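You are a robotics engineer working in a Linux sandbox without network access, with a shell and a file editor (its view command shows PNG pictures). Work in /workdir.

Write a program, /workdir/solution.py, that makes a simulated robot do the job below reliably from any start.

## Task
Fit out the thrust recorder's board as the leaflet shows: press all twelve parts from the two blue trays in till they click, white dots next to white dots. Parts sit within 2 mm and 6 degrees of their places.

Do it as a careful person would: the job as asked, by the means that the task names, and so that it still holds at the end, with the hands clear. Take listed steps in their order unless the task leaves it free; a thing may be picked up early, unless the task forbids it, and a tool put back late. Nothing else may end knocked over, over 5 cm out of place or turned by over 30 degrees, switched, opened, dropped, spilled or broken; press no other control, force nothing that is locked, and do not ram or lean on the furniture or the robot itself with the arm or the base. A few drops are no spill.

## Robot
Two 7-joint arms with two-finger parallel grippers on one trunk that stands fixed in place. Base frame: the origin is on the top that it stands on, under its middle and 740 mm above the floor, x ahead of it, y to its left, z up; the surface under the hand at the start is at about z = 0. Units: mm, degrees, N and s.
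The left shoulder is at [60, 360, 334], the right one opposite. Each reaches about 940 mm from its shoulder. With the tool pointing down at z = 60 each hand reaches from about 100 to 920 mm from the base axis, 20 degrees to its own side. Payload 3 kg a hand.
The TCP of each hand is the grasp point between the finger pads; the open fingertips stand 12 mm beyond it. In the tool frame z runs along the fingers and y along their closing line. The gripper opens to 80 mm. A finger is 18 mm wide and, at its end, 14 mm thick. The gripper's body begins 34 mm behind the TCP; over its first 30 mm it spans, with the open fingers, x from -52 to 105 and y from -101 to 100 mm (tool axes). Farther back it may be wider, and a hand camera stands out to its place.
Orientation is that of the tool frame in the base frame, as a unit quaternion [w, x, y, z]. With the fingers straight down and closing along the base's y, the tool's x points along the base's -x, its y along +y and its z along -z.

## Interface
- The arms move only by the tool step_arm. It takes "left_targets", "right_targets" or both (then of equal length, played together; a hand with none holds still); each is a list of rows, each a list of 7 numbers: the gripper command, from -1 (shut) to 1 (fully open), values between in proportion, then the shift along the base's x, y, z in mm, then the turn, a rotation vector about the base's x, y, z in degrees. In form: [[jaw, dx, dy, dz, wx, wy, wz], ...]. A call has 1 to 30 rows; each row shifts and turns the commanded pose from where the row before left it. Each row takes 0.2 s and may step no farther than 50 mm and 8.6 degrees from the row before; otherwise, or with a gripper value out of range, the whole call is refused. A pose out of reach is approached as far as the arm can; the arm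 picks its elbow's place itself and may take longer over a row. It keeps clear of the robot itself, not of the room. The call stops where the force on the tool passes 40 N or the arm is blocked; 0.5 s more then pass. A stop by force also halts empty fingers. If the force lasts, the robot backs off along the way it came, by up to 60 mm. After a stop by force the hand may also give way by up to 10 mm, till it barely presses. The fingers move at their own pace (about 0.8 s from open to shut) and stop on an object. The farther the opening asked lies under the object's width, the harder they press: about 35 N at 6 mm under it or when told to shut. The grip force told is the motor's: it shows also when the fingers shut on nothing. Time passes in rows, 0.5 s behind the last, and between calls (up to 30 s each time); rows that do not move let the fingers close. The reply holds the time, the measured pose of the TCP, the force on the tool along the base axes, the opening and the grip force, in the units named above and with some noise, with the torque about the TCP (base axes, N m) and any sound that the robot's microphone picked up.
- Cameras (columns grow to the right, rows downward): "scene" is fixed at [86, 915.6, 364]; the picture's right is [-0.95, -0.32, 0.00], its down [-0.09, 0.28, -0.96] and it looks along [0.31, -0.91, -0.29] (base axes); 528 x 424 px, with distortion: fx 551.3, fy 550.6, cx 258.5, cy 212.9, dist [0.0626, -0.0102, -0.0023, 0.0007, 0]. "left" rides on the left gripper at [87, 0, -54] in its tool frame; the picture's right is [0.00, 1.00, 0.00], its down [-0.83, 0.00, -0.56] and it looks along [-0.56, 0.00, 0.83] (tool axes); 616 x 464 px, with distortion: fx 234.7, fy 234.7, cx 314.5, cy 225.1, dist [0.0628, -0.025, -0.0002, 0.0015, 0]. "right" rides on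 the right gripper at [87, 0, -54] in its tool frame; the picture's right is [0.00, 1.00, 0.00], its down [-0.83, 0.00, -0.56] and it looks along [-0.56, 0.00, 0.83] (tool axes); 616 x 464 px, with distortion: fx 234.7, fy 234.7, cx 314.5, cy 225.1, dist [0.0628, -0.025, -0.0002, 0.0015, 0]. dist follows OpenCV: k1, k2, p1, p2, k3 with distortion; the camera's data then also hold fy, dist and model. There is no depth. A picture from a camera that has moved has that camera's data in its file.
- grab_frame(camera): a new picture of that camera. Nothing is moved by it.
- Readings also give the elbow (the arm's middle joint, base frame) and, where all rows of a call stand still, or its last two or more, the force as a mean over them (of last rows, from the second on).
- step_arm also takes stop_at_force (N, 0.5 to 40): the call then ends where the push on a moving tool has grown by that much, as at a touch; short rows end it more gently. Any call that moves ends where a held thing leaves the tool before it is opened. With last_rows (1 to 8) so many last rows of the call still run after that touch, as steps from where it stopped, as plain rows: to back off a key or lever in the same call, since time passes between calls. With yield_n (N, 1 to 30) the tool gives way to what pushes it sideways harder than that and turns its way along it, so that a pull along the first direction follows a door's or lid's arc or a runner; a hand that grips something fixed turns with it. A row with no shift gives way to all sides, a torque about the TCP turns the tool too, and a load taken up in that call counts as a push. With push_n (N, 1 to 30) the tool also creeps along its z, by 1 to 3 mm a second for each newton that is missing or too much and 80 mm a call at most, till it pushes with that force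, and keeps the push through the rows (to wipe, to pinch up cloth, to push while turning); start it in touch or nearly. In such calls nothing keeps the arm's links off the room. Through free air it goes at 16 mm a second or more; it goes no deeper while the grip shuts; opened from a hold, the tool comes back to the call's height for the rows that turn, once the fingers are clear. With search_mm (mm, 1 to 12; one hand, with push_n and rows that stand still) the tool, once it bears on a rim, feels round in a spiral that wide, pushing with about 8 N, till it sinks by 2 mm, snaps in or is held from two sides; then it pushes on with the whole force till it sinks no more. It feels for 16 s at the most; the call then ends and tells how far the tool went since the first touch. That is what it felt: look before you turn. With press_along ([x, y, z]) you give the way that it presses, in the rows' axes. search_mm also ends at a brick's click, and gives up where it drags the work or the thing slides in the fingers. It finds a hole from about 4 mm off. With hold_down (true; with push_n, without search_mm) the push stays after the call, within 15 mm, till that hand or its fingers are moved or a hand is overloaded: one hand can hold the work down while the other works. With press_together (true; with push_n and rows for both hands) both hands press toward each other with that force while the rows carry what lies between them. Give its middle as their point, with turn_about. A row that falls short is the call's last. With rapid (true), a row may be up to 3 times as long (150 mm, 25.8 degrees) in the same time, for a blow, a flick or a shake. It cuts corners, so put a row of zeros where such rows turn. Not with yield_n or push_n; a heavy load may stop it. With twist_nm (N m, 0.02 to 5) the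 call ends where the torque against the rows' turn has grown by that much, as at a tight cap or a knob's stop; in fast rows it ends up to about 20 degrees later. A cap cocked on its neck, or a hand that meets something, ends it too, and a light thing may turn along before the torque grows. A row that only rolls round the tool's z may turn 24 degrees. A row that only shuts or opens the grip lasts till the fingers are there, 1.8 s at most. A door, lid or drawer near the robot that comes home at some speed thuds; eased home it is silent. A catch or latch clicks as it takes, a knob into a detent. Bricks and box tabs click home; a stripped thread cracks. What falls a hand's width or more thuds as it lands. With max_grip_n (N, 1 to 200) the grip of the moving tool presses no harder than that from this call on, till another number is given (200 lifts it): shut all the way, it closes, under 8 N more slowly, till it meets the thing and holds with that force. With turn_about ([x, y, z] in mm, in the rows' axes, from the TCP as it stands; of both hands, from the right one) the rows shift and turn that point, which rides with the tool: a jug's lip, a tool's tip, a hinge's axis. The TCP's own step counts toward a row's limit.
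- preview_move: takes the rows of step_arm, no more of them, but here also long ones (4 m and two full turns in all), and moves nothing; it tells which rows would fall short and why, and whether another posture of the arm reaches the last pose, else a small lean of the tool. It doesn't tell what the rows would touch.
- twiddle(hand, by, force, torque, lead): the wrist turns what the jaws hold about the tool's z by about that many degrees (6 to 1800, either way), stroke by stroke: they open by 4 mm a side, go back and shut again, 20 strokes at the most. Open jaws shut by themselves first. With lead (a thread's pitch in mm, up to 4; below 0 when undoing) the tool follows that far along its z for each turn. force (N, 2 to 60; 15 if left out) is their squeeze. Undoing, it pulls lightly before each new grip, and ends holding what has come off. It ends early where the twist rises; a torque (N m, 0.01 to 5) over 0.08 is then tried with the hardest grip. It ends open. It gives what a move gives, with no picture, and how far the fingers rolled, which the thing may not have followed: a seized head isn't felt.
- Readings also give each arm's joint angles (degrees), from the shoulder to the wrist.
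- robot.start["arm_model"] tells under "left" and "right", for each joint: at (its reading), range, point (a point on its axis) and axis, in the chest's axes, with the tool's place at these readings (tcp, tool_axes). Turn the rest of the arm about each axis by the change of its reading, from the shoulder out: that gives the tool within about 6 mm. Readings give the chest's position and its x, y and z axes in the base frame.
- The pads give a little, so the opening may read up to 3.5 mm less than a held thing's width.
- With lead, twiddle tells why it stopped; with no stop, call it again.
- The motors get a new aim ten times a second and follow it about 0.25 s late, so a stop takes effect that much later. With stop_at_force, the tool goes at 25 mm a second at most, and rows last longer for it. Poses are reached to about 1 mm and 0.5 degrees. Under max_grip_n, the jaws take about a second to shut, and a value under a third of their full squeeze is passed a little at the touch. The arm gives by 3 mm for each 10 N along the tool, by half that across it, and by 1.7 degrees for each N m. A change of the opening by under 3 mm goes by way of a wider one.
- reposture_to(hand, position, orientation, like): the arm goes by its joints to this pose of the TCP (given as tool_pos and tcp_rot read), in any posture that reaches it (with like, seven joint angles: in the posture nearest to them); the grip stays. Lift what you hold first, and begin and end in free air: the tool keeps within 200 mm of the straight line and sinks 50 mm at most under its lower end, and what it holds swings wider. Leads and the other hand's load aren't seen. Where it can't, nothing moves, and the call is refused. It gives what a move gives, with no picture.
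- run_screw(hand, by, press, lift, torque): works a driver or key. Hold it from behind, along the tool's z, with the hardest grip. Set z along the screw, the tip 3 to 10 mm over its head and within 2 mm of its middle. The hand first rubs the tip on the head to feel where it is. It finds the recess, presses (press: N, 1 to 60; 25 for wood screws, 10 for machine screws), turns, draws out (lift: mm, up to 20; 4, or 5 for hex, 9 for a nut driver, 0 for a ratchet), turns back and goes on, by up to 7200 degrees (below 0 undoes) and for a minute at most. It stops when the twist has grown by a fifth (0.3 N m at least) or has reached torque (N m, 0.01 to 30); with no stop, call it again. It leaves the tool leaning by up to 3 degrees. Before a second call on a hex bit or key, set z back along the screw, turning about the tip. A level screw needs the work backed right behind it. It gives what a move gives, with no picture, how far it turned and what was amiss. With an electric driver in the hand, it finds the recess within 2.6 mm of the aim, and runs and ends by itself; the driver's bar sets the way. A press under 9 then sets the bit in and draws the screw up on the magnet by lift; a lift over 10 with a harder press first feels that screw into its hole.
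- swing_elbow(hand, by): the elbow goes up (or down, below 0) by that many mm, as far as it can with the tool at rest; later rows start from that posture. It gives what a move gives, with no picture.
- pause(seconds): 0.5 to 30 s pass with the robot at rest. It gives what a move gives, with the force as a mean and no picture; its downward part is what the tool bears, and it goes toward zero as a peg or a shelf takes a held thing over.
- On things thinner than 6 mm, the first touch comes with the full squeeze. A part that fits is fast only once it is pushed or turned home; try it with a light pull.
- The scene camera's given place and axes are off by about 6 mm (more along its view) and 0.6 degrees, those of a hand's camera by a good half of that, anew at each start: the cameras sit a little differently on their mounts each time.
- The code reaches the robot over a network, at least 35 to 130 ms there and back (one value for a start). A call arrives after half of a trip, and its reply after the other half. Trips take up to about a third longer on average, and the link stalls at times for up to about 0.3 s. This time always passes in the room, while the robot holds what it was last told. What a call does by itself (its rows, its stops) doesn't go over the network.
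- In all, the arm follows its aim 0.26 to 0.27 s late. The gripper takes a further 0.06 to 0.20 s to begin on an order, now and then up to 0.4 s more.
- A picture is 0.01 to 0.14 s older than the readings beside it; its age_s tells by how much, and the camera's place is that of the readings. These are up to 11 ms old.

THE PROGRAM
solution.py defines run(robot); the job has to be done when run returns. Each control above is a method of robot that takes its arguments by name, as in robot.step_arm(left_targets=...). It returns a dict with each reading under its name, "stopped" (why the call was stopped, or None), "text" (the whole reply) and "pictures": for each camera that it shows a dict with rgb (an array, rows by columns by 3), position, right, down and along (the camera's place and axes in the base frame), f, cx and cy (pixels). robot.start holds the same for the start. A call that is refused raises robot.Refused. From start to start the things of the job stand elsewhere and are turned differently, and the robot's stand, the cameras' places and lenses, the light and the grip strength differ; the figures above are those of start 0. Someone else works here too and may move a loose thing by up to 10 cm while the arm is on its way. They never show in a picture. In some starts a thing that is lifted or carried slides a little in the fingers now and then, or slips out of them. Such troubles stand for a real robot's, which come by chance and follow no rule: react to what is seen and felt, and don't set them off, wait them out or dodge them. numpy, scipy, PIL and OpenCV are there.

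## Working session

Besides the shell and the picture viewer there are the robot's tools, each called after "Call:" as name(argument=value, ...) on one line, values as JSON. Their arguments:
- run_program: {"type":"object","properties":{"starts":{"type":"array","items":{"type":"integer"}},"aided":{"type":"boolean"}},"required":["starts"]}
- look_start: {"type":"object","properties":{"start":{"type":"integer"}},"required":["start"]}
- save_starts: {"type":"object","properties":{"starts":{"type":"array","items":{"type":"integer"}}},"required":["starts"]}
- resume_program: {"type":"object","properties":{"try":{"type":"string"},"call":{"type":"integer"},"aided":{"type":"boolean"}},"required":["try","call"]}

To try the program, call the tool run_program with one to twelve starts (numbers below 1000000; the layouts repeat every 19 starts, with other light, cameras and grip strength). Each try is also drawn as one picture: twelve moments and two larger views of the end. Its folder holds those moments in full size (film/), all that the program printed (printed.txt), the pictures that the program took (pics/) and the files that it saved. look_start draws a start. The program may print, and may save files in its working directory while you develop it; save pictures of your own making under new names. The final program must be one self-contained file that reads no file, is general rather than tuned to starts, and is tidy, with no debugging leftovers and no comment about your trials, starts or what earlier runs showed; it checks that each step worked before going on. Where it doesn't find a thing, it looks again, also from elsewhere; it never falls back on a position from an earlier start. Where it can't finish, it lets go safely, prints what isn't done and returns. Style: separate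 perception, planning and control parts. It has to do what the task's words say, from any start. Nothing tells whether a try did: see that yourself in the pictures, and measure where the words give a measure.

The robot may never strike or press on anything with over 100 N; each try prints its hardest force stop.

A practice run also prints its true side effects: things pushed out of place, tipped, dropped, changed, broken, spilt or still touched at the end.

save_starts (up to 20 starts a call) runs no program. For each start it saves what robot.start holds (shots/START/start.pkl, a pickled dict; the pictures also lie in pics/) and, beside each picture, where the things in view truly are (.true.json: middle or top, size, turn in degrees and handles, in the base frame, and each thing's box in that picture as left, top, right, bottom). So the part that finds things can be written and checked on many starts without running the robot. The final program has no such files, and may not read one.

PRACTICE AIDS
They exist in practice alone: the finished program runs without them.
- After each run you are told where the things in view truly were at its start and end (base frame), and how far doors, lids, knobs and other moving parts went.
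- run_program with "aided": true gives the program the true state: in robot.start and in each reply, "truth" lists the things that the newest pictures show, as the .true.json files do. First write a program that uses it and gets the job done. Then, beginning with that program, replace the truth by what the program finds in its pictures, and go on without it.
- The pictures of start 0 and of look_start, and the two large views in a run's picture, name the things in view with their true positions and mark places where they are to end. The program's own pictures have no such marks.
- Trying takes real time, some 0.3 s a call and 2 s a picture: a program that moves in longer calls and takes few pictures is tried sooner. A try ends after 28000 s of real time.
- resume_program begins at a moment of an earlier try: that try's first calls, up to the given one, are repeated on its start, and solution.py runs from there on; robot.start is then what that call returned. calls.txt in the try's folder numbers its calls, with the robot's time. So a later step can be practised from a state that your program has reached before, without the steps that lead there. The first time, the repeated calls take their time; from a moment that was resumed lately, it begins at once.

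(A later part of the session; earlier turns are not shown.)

```bash
cd /workdir; cat runs/024_start137/probe.txt | cut -c1-260 | head -40; ls runs/024_start137 runs/024_start137/pics | head -40; grep -n "CLOCK" -A25 runs/023_start118/log.txt | cut -c1-200 | head -70; grep -n "note_all" -A1 runs/023_start118/log.txt | head -4 | cut -c1-330
```

```text
mode 1
clock [297.0, 264.0, 12.0] -40.0 1 tray [([365.0, 295.0, 7.0], -90.0, 0)]
z 22.0 0 short -0.1999999999999993 [297.7 263.9  22.7] w 24.3 ([-0.86, 0.44, 2.69], [-0.05, 0.08, -0.18])
  up 23.2 ([0.13, 0.01, -0.19], [-0.14, 0.1, 0.05])
  up 25.5 ([-0.04, 0.03, -1.81], [-0.09, 0.06, -0.02])
  up 29.9 ([0.07, 0.25, -1.82], [-0.11, 0.09, 0.06])
  up 38.1 ([-0.15, 0.18, -1.91], [-0.09, 0.06, -0.01])
  up 54.0 ([-0.05, -0.23, -1.94], [-0.12, 0.08, -0.06])
  tray [([361.0, 302.0, 33.0], -85.0, 10)] [([297.0, 265.0, 44.0], -40.0, 3)]
  wiggle z ([0.08, -0.04, -1.65], [-0.04, 0.08, 0.0])
  wiggle x ([0.43, -0.07, -1.53], [-0.06, 0.02, -0.01])
  wiggle y ([-0.12, -0.17, -1.85], [-0.05, 0.08, -0.01])
  then ([-0.07, -0.08, -1.72], [-0.1, 0.08, 0.0]) [([361.0, 301.0, 16.0], -85.0, 5)] [([297.0, 265.0, 28.0], -40.0, 2)]
clock [297.0, 265.0, 14.0] -40.0 1 tray [([361.0, 301.0, 7.0], -85.0, 0)]
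z 24.6 0 short 0.29999999999999716 [296.  264.7  27.1] w 20.9 ([-0.09, 0.14, 0.27], [-0.02, 0.02, 0.01])
  up 28.4 ([-0.31, -0.06, -1.17], [0.05, 0.02, 0.04])
  up 31.1 ([0.07, 0.06, -1.34], [0.04, 0.02, -0.01])
  up 34.3 ([-0.05, -0.16, -1.27], [0.01, 0.02, -0.01])
  up 42.5 ([0.23, -0.22, -1.54], [-0.06, 0.03, 0.0])
  up 58.2 ([0.04, -0.05, -1.77], [-0.06, 0.07, 0.01])
  tray [([360.0, 301.0, 25.0], -85.0, 9)] [([296.0, 265.0, 45.0], -40.0, 1)]
  wiggle z ([0.35, -0.04, -1.15], [-0.01, -0.03, -0.05])
  wiggle x ([0.05, 0.18, -1.26], [0.0, -0.01, 0.04])
  wiggle y ([0.07, 0.28, -1.18], [0.02, 0.01, 0.02])
  then ([-0.17, -0.2, -1.56], [0.05, 0.0, 0.03]) [([362.0, 300.0, 14.0], -86.0, 4)] [([297.0, 265.0, 29.0], -40.0, 1)]
clock [298.0, 266.0, 13.0] -35.0 24 tray [([361.0, 301.0, 7.0], -85.0, 0)]
z 23.3 0 short -0.29999999999999716 [298.2 265.9  25. ] w 17.9 ([-0.37, 0.17, 3.32], [0.01, 0.0, 0.01])
  up 26.1 ([-0.17, -0.12, 0.14], [0.01, -0.02, 0.02])
  up 28.0 ([0.05, 0.03, -0.13], [0.01, -0.02, 0.02])
  up 32.3 ([0.0, 0.08, -0.06], [-0.02, 0.03, 0.0])
  up 41.1 ([0.18, 0.07, -0.23], [0.0, 0.01, 0.01])
  up 57.5 ([-0.13, -0.11, -0.22], [0.02, 0.01, -0.03])
  tray [([362.0, 302.0, 7.0], -85.0, 0)] [([299.0, 268.0, 46.0], -35.0, 33)]
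clock [([296.0, 265.0, 13.0], -35.0, 24)] tray [([362.0, 303.0, 7.0], -85.0, 0)]
runs/024_start137:
calls.txt
film
film.png
pics
printed.txt
probe.txt
solution.py

runs/024_start137/pics:
000_left.json
000_left.png
000_right.json
000_right.png
000_scene.json
000_scene.png
015_right.json
015_right.png
016_right.json
016_right.png
043_right.json
043_right.png
044_right.json
044_right.png
056_right.json
056_right.png
057_right.json
057_right.png
063_right.json
063_right.png
064_right.json
064_right.png
085_right.json
085_right.png
086_right.json
086_right.png
098_right.json
098_right.png
099_right.json
099_right.png
80: 435 ===== CLOCK t=643 cpu=139
81- 441 recognise 1v clock module [297.4 264.5   9.3] y-45 up[-0. -0.  1.] low3.0 s5.1 m0.32 TRUE d[-0.6 -0.5 -2.7] dyaw -0 tilt 1 
82- 444 recognise 2v clock module [297.6 264.6  12.4] y-45 up[-0. -0.  1.] low6.2 s4.2 m0.31 TRUE d[-0.4 -0.4  0.4] dyaw 0 tilt 1 
83- 450 pick right [296.3 265.9  23.2] y-225 t12 in part [-1.9  0.  18.3] open 30 cost 1.0
84- 451 refit 3v [-0.1  0.   1.   0. ] s5.4 TRUE d[-0.5 -0.4  0.1] dyaw 0 tilt 1 
85- 457 ease_in short -0.9 off [0.1 0.2 0.9] F [ 0.5 -0.4 -0.3] 
86- 459 grip w 21.0/22.0 F [-0.4 -0.2  0.1] 
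87- 466 fit_grip [ 0.2  0.6 -1.2  0.  -0.1 -0.4] marks [302, 31] TRUE d[-0.5  0.4 -0.7] dyaw 0 tilt 2 
88- 466 follow_board False 0.05 [0. 0. 0. 0.] 
89- 472 search_board 0.23 [591. 120.   0.] 17 
90- 476 fit_grip [-0.  -0.  -0.  -0.  -0.1 -0.2] marks [317, -58] TRUE d[-0.3  0.3 -0.5] dyaw 1 tilt 1 
91- 476 follow_board False 0.08 [0. 0. 0. 0.] 
92- 482 search_board 0.15 [505. -99.   0.] 28 
93- 486 fit_grip [ 0.   0.  -0.1 -0.  -0.1 -0.2] marks [313, -154] TRUE d[-0.3  0.3 -1.4] dyaw 0 tilt 1 
94- 486 follow_board False 0.07 [0. 0. 0. 0.] 
95- 492 search_board 0.15 [ 506. -154.    0.] 89 
96- 496 fit_grip [ 0.   0.  -0.1 -0.1 -0.1 -0.1] marks [299, -100] TRUE d[ 0.6  1.1 -1.5] dyaw 1 tilt 1 
97- 496 follow_board False 0.07 [0. 0. 0. 0.] 
98- 502 search_board 0.15 [ 506. -154.    0.] 89 
99- 506 fit_grip [-0.   0.  -0.  -0.1 -0.1 -0.1] marks [282, -103] TRUE d[ 0.5  1.  -1. ] dyaw 1 tilt 2 
100- 506 follow_board False 0.08 [0. 0. 0. 0.] 
101- 512 search_board 0.14 [454. 186.   0.] -66 
102- 512 !!! SETBACK in seat the clock module could not be lined up with its socket
103- 516 fit_grip [-0.2  0.1  0.8  0.  -0.  -0.4] marks [196, -169] TRUE d[-0.   0.7 -0.5] dyaw 1 tilt 2 
104- 518    stop row 7 (right hand): TOUCH
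105- 520 put_down [250.  30.   7.] 
--
120: 561 ===== CLOCK t=800 cpu=213
121- 565 recognise 1v clock module [248.7  29.9   7.7] y-90 up[ 0. -0.  1.] low1.4 s5.7 m0.24 TRUE d[-0.3 -0.1  1.7] dyaw -0 tilt 0 
122- 568 recognise 2v clock module [248.7  29.9   6.4] y-90 up[-0. -0.  1.] low0.2 s4.5 m0.26 TRUE d[-0.3 -0.1  0.4] dyaw -0 tilt 0 
123- 572 pick left [248.7  29.9  18. ] y-0 t0 in part [ 0.   0.  17.7] open 32 cost 0.0
124- 573 refit 3v [-0.  -0.1 -0.2 -0.3] s4.8 TRUE d[-0.3 -0.2  0.4] dyaw -1 tilt 0 
125- 579 ease_in short 0.3 off [-0.9  0.2 -0.3] F [ 0.5 -0.2 -0.7] 
126- 581 grip w 23.1/24.0 F [ 0.1  0.1 -0.2] 
127- 584    stop row 5 (left hand): the force on the tool passed its limit at 41 N (the readings are from after the stop)
128- 584 !!! SETBACK in try_travel the left hand did not get where it was sent (stopped in row 5 (left hand): the force on the tool passed its limit at 41 N (the readings are from after the stop); the
129- 590 fit_grip [-0.   0.2 -0.8 -0.  -0.   0.4] marks [499, -154] TRUE d[ 0.5 -0.5 -0.7] dyaw 0 tilt 0 
130- 592    stop row 4 (left hand): TOUCH
131- 594 put_down [251.  48.  19.] 
132- 599 make_safe done 
133- 631 swing [ -1.  -2.  -0. 133.  -1.  84.  -1.] off [ 13.  -0. -13.   0.  -0.  -0.   1.] 
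134- 634 follow_board False 0.19 [0. 0. 0. 0.] 
135- 634 search_board 0.20 [205.  19.   0.] 84 
136- 634 search_board 0.18 [365.  40.   0.] -90 
137- 634 search_board 0.18 [365.  40.   0.] -90 
138- 634 search_board 0.19 [117. 243.   0.] -158 
139- 634 search_board 0.12 [383. 113.   0.] 85 
140- 634 search_board 0.21 [515. 552.   0.] -90 
141- 634 search_board 0.20 [205.  19.   0.] 84 
142- 634 search_board 0.17 [ 169. -266.    0.] 58 
143- 634 search_board 0.16 [205.  15.   0.] 88 
144- 634 search_board 0.14 [ 222. -210.    0.] -33 
145- 634 note_all leaflet [560.   0.   0.] trays [[405.0, -112.0]]
--
147: 634 ===== CLOCK t=915 cpu=268
148- 638 recognise 1v clock module [250.2  49.5   8.2] y179 up[0. 0. 1.] low2.0 s5.7 m0.26 TRUE d[ 0.2 -0.5  2.2] dyaw 0 tilt 0 
149- 641 recognise 2v clock module [250.2  49.6   6.4] y179 up[-0.  0.  1.] low0.1 s4.7 m0.25 TRUE d[ 0.2 -0.4  0.4] dyaw -0 tilt 0 
150- 652 pick left [250.2  49.6  17.9] y-91 t0 in part [ 0.   0.  17.7] open 32 cost 0.0
151- 653 refit 1v [ 0.2 -0.4  0.  -0.1] s4.3 TRUE d[ 0.4 -0.9  0.5] dyaw -0 tilt 0 
152- 659    stop row 3 (left hand): TOUCH
153- 660 ease_in short 8.3 off [-0.7 -0.3 -8.3] F [-5.4 -0.2  1. ] 
154- 662 refit 2v [-0.   0.2  0.   0. ] s4.3 TRUE d[ 0.4 -0.7  0.5] dyaw -0 tilt 0 
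155- 664 ease_in short 0.2 off [-0.4  0.8 -0.2] F [0.  0.1 1.2] 
156- 666 grip w 22.9/24.0 F [-0.4  0.4  3.2] 
157- 673 fit_grip [ 0.   0.2 -0.3  0.  -0.1  0.2] marks [498, -159] TRUE d[-0.4  0.3 -0.8] dyaw 0 tilt 0 
158- 673 follow_board True 0.31 [-0.7  0.3  0.   0.1] 
159- 678    stop row 5 (left hand): the force on the tool passed its limit at 43 N (the readings are from after the stop)
160- 678 !!! SETBACK in press the left hand did not get where it was sent (stopped in row 5 (left hand): the force on the tool passed its limit at 43 N (the readings are from after the stop); the comm
161- 682 swing [ 83.  -2. -25. 163.  -3.  19. -29.] off [-18.   0.  18.   0.   2.  -0.  -1.] 
162- 685 fit_grip [-0.   0.3 -1.8  0.  -0.2 -0.9] marks [235, -150] TRUE d[-0.3  0.3 -0.8] dyaw 1 tilt 7 
11: 129 note_all leaflet [510.  22.   0.] trays [[365.0, -216.0], [365.0, 294.0]]
12-      rela[468, 129] ampl[266, 385] ampl[486, -297] knob[222, -266] curr[409, -276] ampl[390, -338] cloc[296, 264] fuse[400, -165] knob[380, 177] ampl[250, 145] proc[193, 231] disp[432, 223] curr[426, -281]? ampl[272, 367]? ampl[492, -315]? rela[456, 118]? ampl[272, 403]? rela[480, 139]? disp[415, 243]? fuse[421, -482]? cloc[
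--
22: 207 note_all leaflet [512.  23.   0.] trays [[365.0, -215.0], [366.0, 294.0]]
```

```bash
cd /workdir; for d in runs/024_start{156,175,194,213,232}; do echo == $d; grep -v "^  up\|wiggle" $d/probe.txt | cut -c1-170; done; grep -n "pick\|ease_in\|grip w\|=====" runs/019_start*/log.txt | grep -i -A4 "CLOCK" | grep -B1 -A3 "29[5-9]\.[0-9] 26" | cut -c1-170 | head -20
```

```text
== runs/024_start156
mode 1
clock [298.0, 264.0, 12.0] -40.0 1 tray [([365.0, 295.0, 7.0], -90.0, 0)]
z 22.0 0 short 0.10000000000000142 [298.  264.   22.6] w 24.7 ([-0.21, 0.2, 0.95], [-0.03, 0.03, -0.16])
  tray [([362.0, 302.0, 32.0], -85.0, 9)] [([298.0, 265.0, 43.0], -39.0, 2)]
  then ([-0.19, 0.07, -1.84], [-0.07, 0.11, -0.01]) [([361.0, 301.0, 15.0], -85.0, 4)] [([296.0, 265.0, 27.0], -40.0, 2)]
clock [298.0, 264.0, 13.0] -39.0 1 tray [([363.0, 300.0, 7.0], -85.0, 0)]
z 24.6 0 short -0.10000000000000142 [298.  264.   25.7] w 21.0 ([-0.27, 0.41, 0.52], [0.01, 0.0, -0.01])
  tray [([361.0, 301.0, 27.0], -84.0, 9)] [([298.0, 264.0, 45.0], -39.0, 1)]
  then ([0.01, -0.17, -1.39], [0.02, 0.03, -0.03]) [([362.0, 301.0, 15.0], -84.0, 4)] [([298.0, 264.0, 28.0], -39.0, 1)]
clock [298.0, 264.0, 16.0] -39.0 1 tray [([363.0, 301.0, 7.0], -84.0, 0)]
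z 23.3 0 short 0.40000000000000213 [297.4 264.8  27.5] w 20.9 ([0.07, -0.19, 0.11], [-0.01, 0.02, -0.02])
  tray [([360.0, 302.0, 7.0], -84.0, 0)] [([298.0, 264.0, 48.0], -39.0, 1)]
clock [([300.0, 265.0, 13.0], -29.0, 24)] tray [([360.0, 302.0, 7.0], -84.0, 0)]
== runs/024_start175
mode 1
clock [297.0, 264.0, 12.0] -40.0 1 tray [([365.0, 295.0, 7.0], -90.0, 0)]
z 22.0 0 short 0.1999999999999993 [296.3 263.8  22.8] w 21.2 ([-0.36, 0.56, 0.48], [0.02, 0.01, -0.01])
  tray [([364.0, 297.0, 31.0], -85.0, 9)] [([300.0, 261.0, 44.0], -39.0, 1)]
  then ([-0.19, 0.09, -1.77], [-0.06, 0.04, 0.02]) [([365.0, 296.0, 16.0], -85.0, 5)] [([301.0, 260.0, 27.0], -39.0, 2)]
clock [301.0, 262.0, 13.0] -40.0 2 tray [([366.0, 298.0, 7.0], -85.0, 0)]
z 24.6 0 short 0.09999999999999787 [300.8 261.6  25.7] w 21.0 ([-0.21, -0.17, 0.1], [-0.01, 0.0, 0.01])
  tray [([365.0, 298.0, 28.0], -85.0, 9)] [([301.0, 262.0, 45.0], -40.0, 2)]
  then ([0.11, -0.22, -1.48], [-0.01, 0.02, -0.02]) [([366.0, 297.0, 16.0], -85.0, 5)] [([302.0, 261.0, 28.0], -40.0, 2)]
clock [302.0, 262.0, 14.0] -40.0 2 tray [([367.0, 298.0, 7.0], -85.0, 0)]
z 23.3 0 short -0.29999999999999716 [302.6 260.6  25.1] w 20.9 ([-0.09, -0.11, 0.47], [-0.03, 0.0, 0.03])
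  tray [([364.0, 298.0, 26.0], -84.0, 10)] [([301.0, 261.0, 47.0], -40.0, 3)]
  then ([0.01, -0.09, -0.12], [0.03, 0.0, 0.0]) [([365.0, 298.0, 7.0], -84.0, 0)] [([302.0, 263.0, 31.0], -40.0, 3)]
clock [([303.0, 263.0, 13.0], -38.0, 24)] tray [([365.0, 298.0, 7.0], -84.0, 0)]
== runs/024_start194
mode 1
clock [298.0, 264.0, 12.0] -40.0 1 tray [([365.0, 295.0, 7.0], -90.0, 0)]
z 22.0 0 short -0.5 [298.7 264.2  22.3] w 24.3 ([-0.09, 0.01, 2.74], [-0.08, 0.06, -0.18])
  tray [([361.0, 302.0, 32.0], -85.0, 9)] [([297.0, 265.0, 43.0], -39.0, 3)]
  then ([-0.04, 0.01, -1.6], [-0.08, 0.04, 0.01]) [([361.0, 302.0, 15.0], -84.0, 4)] [([297.0, 265.0, 27.0], -39.0, 2)]
clock [298.0, 265.0, 14.0] -40.0 1 tray [([363.0, 301.0, 7.0], -85.0, 0)]
z 24.6 0 short -0.40000000000000213 [297.6 264.6  26.5] w 20.8 ([-0.43, 0.22, 0.29], [0.03, -0.01, 0.0])
  tray [([361.0, 300.0, 25.0], -85.0, 10)] [([298.0, 264.0, 45.0], -40.0, 1)]
  then ([-0.11, 0.04, -1.2], [-0.04, 0.01, 0.06]) [([362.0, 299.0, 16.0], -85.0, 4)] [([297.0, 264.0, 30.0], -40.0, 1)]
clock [297.0, 263.0, 13.0] -24.0 24 tray [([363.0, 300.0, 7.0], -85.0, 0)]
z 23.3 0 short -0.29999999999999716 [297.2 264.1  25.8] w 17.3 ([0.01, -0.32, 4.05], [0.01, -0.01, -0.02])
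  tray [([364.0, 302.0, 7.0], -86.0, 0)] [([298.0, 264.0, 44.0], -24.0, 29)]
clock [([296.0, 263.0, 13.0], -24.0, 24)] tray [([364.0, 302.0, 7.0], -86.0, 0)]
== runs/024_start213
mode 1
clock [298.0, 264.0, 12.0] -40.0 1 tray [([365.0, 295.0, 7.0], -90.0, 0)]
z 22.0 0 short -0.3999999999999986 [298.3 264.1  22.4] w 24.6 ([-0.41, -0.01, 2.34], [-0.03, 0.03, -0.18])
  tray [([361.0, 300.0, 33.0], -85.0, 10)] [([297.0, 263.0, 44.0], -39.0, 3)]
  then ([0.12, -0.05, -2.04], [-0.1, 0.07, -0.03]) [([364.0, 302.0, 16.0], -85.0, 4)] [([299.0, 265.0, 28.0], -40.0, 2)]
clock [297.0, 264.0, 14.0] -39.0 1 tray [([362.0, 301.0, 7.0], -85.0, 0)]
z 24.6 0 short -0.40000000000000213 [297.  262.6  26.3] w 21.1 ([-0.08, 0.12, 0.45], [-0.02, -0.01, -0.02])
  tray [([359.0, 298.0, 26.0], -85.0, 10)] [([296.0, 263.0, 46.0], -39.0, 1)]
  then ([0.35, 0.31, -1.5], [0.01, -0.02, -0.04]) [([361.0, 301.0, 15.0], -84.0, 4)] [([297.0, 265.0, 29.0], -39.0, 1)]
clock [296.0, 265.0, 16.0] -39.0 1 tray [([361.0, 301.0, 7.0], -84.0, 0)]
z 23.3 0 short -0.8999999999999986 [296.4 264.4  26.5] w 21.0 ([-0.24, -0.34, 0.19], [0.02, 0.0, -0.01])
  tray [([356.0, 302.0, 8.0], -84.0, 0)] [([294.0, 264.0, 49.0], -39.0, 1)]
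  then ([0.18, 0.01, 0.03], [-0.03, -0.03, 0.01]) [([356.0, 302.0, 7.0], -84.0, 0)] [([294.0, 266.0, 34.0], -39.0, 1)]
clock [([297.0, 266.0, 13.0], -36.0, 24)] tray [([356.0, 302.0, 7.0], -84.0, 0)]
== runs/024_start232
mode 1
clock [297.0, 264.0, 12.0] -40.0 1 tray [([365.0, 295.0, 7.0], -90.0, 0)]
z 22.0 0 short 0.5 [296.7 264.9  23.4] w 21.0 ([-0.58, 0.34, 1.6], [-0.07, 0.0, -0.13])
  tray [([363.0, 300.0, 31.0], -85.0, 9)] [([299.0, 264.0, 44.0], -39.0, 1)]
  then ([-0.18, 0.12, -1.55], [-0.09, 0.05, 0.01]) [([360.0, 301.0, 16.0], -85.0, 5)] [([296.0, 265.0, 28.0], -40.0, 1)]
clock [299.0, 264.0, 13.0] -40.0 1 tray [([363.0, 300.0, 7.0], -85.0, 0)]
z 24.6 0 short -0.7000000000000028 [299.2 264.4  25.1] w 20.9 ([0.38, 0.2, 0.07], [-0.02, -0.03, -0.01])
  tray [([362.0, 300.0, 28.0], -85.0, 10)] [([298.0, 264.0, 46.0], -40.0, 1)]
  then ([-0.05, 0.1, -1.65], [0.0, 0.01, -0.01]) [([364.0, 301.0, 16.0], -85.0, 4)] [([299.0, 265.0, 29.0], -40.0, 1)]
clock [299.0, 264.0, 15.0] -40.0 3 tray [([364.0, 300.0, 7.0], -85.0, 0)]
z 23.3 0 short -0.3999999999999986 [298.4 263.7  26.2] w 20.8 ([-0.06, 0.18, 0.61], [-0.03, -0.05, 0.02])
  tray [([361.0, 301.0, 7.0], -85.0, 0)] [([299.0, 263.0, 48.0], -40.0, 3)]
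clock [([302.0, 265.0, 13.0], -39.0, 24)] tray [([361.0, 301.0, 7.0], -85.0, 0)]
runs/019_start64/log.txt:88: 444 ===== CLOCK t=604 cpu=147
runs/019_start64/log.txt:91: 461 pick right [295.2 268.9  22.1] y-109 t0 in part [ 0.   0.  17.7] open 30 cost 0.0
runs/019_start64/log.txt:93: 469 ease_in short -0.5 off [0.7 0.1 0.5] F [1.  0.7 0. ] 
runs/019_start64/log.txt:94: 471 grip w 20.7/22.0 F [0.7 0.6 0.1] 
runs/019_start64/log.txt:100: 491 ===== CPU t=679 cpu=155
```

```bash
cd /workdir/dev; cat pics.py; CROP=100,400,160,460 SC=2 python3 pics.py 118 441 444 451 && echo ok
```

```text
from replay import *
R=records(rundir(sys.argv[1]))
crop=[int(v) for v in os.environ.get('CROP','0,464,0,616').split(',')]; sc=float(os.environ.get('SC',.7)); ims=[]
for n in sys.argv[2:]:
    k=int(n)
    while R[k][0]!='grab_frame': k-=1
    im=list(unpack(R[k][2])['pictures'].values())[0]['rgb'][crop[0]:crop[1],crop[2]:crop[3]][::-1,::-1,::-1]
    im=cv2.resize(im,None,fx=sc,fy=sc,interpolation=cv2.INTER_CUBIC if sc>1 else cv2.INTER_AREA); cv2.putText(im,str(k),(3,14),0,.5,(255,255,255),1); ims.append(im)
tile(ims,min(len(ims),max(1,1700//ims[0].shape[1])))
ok
```

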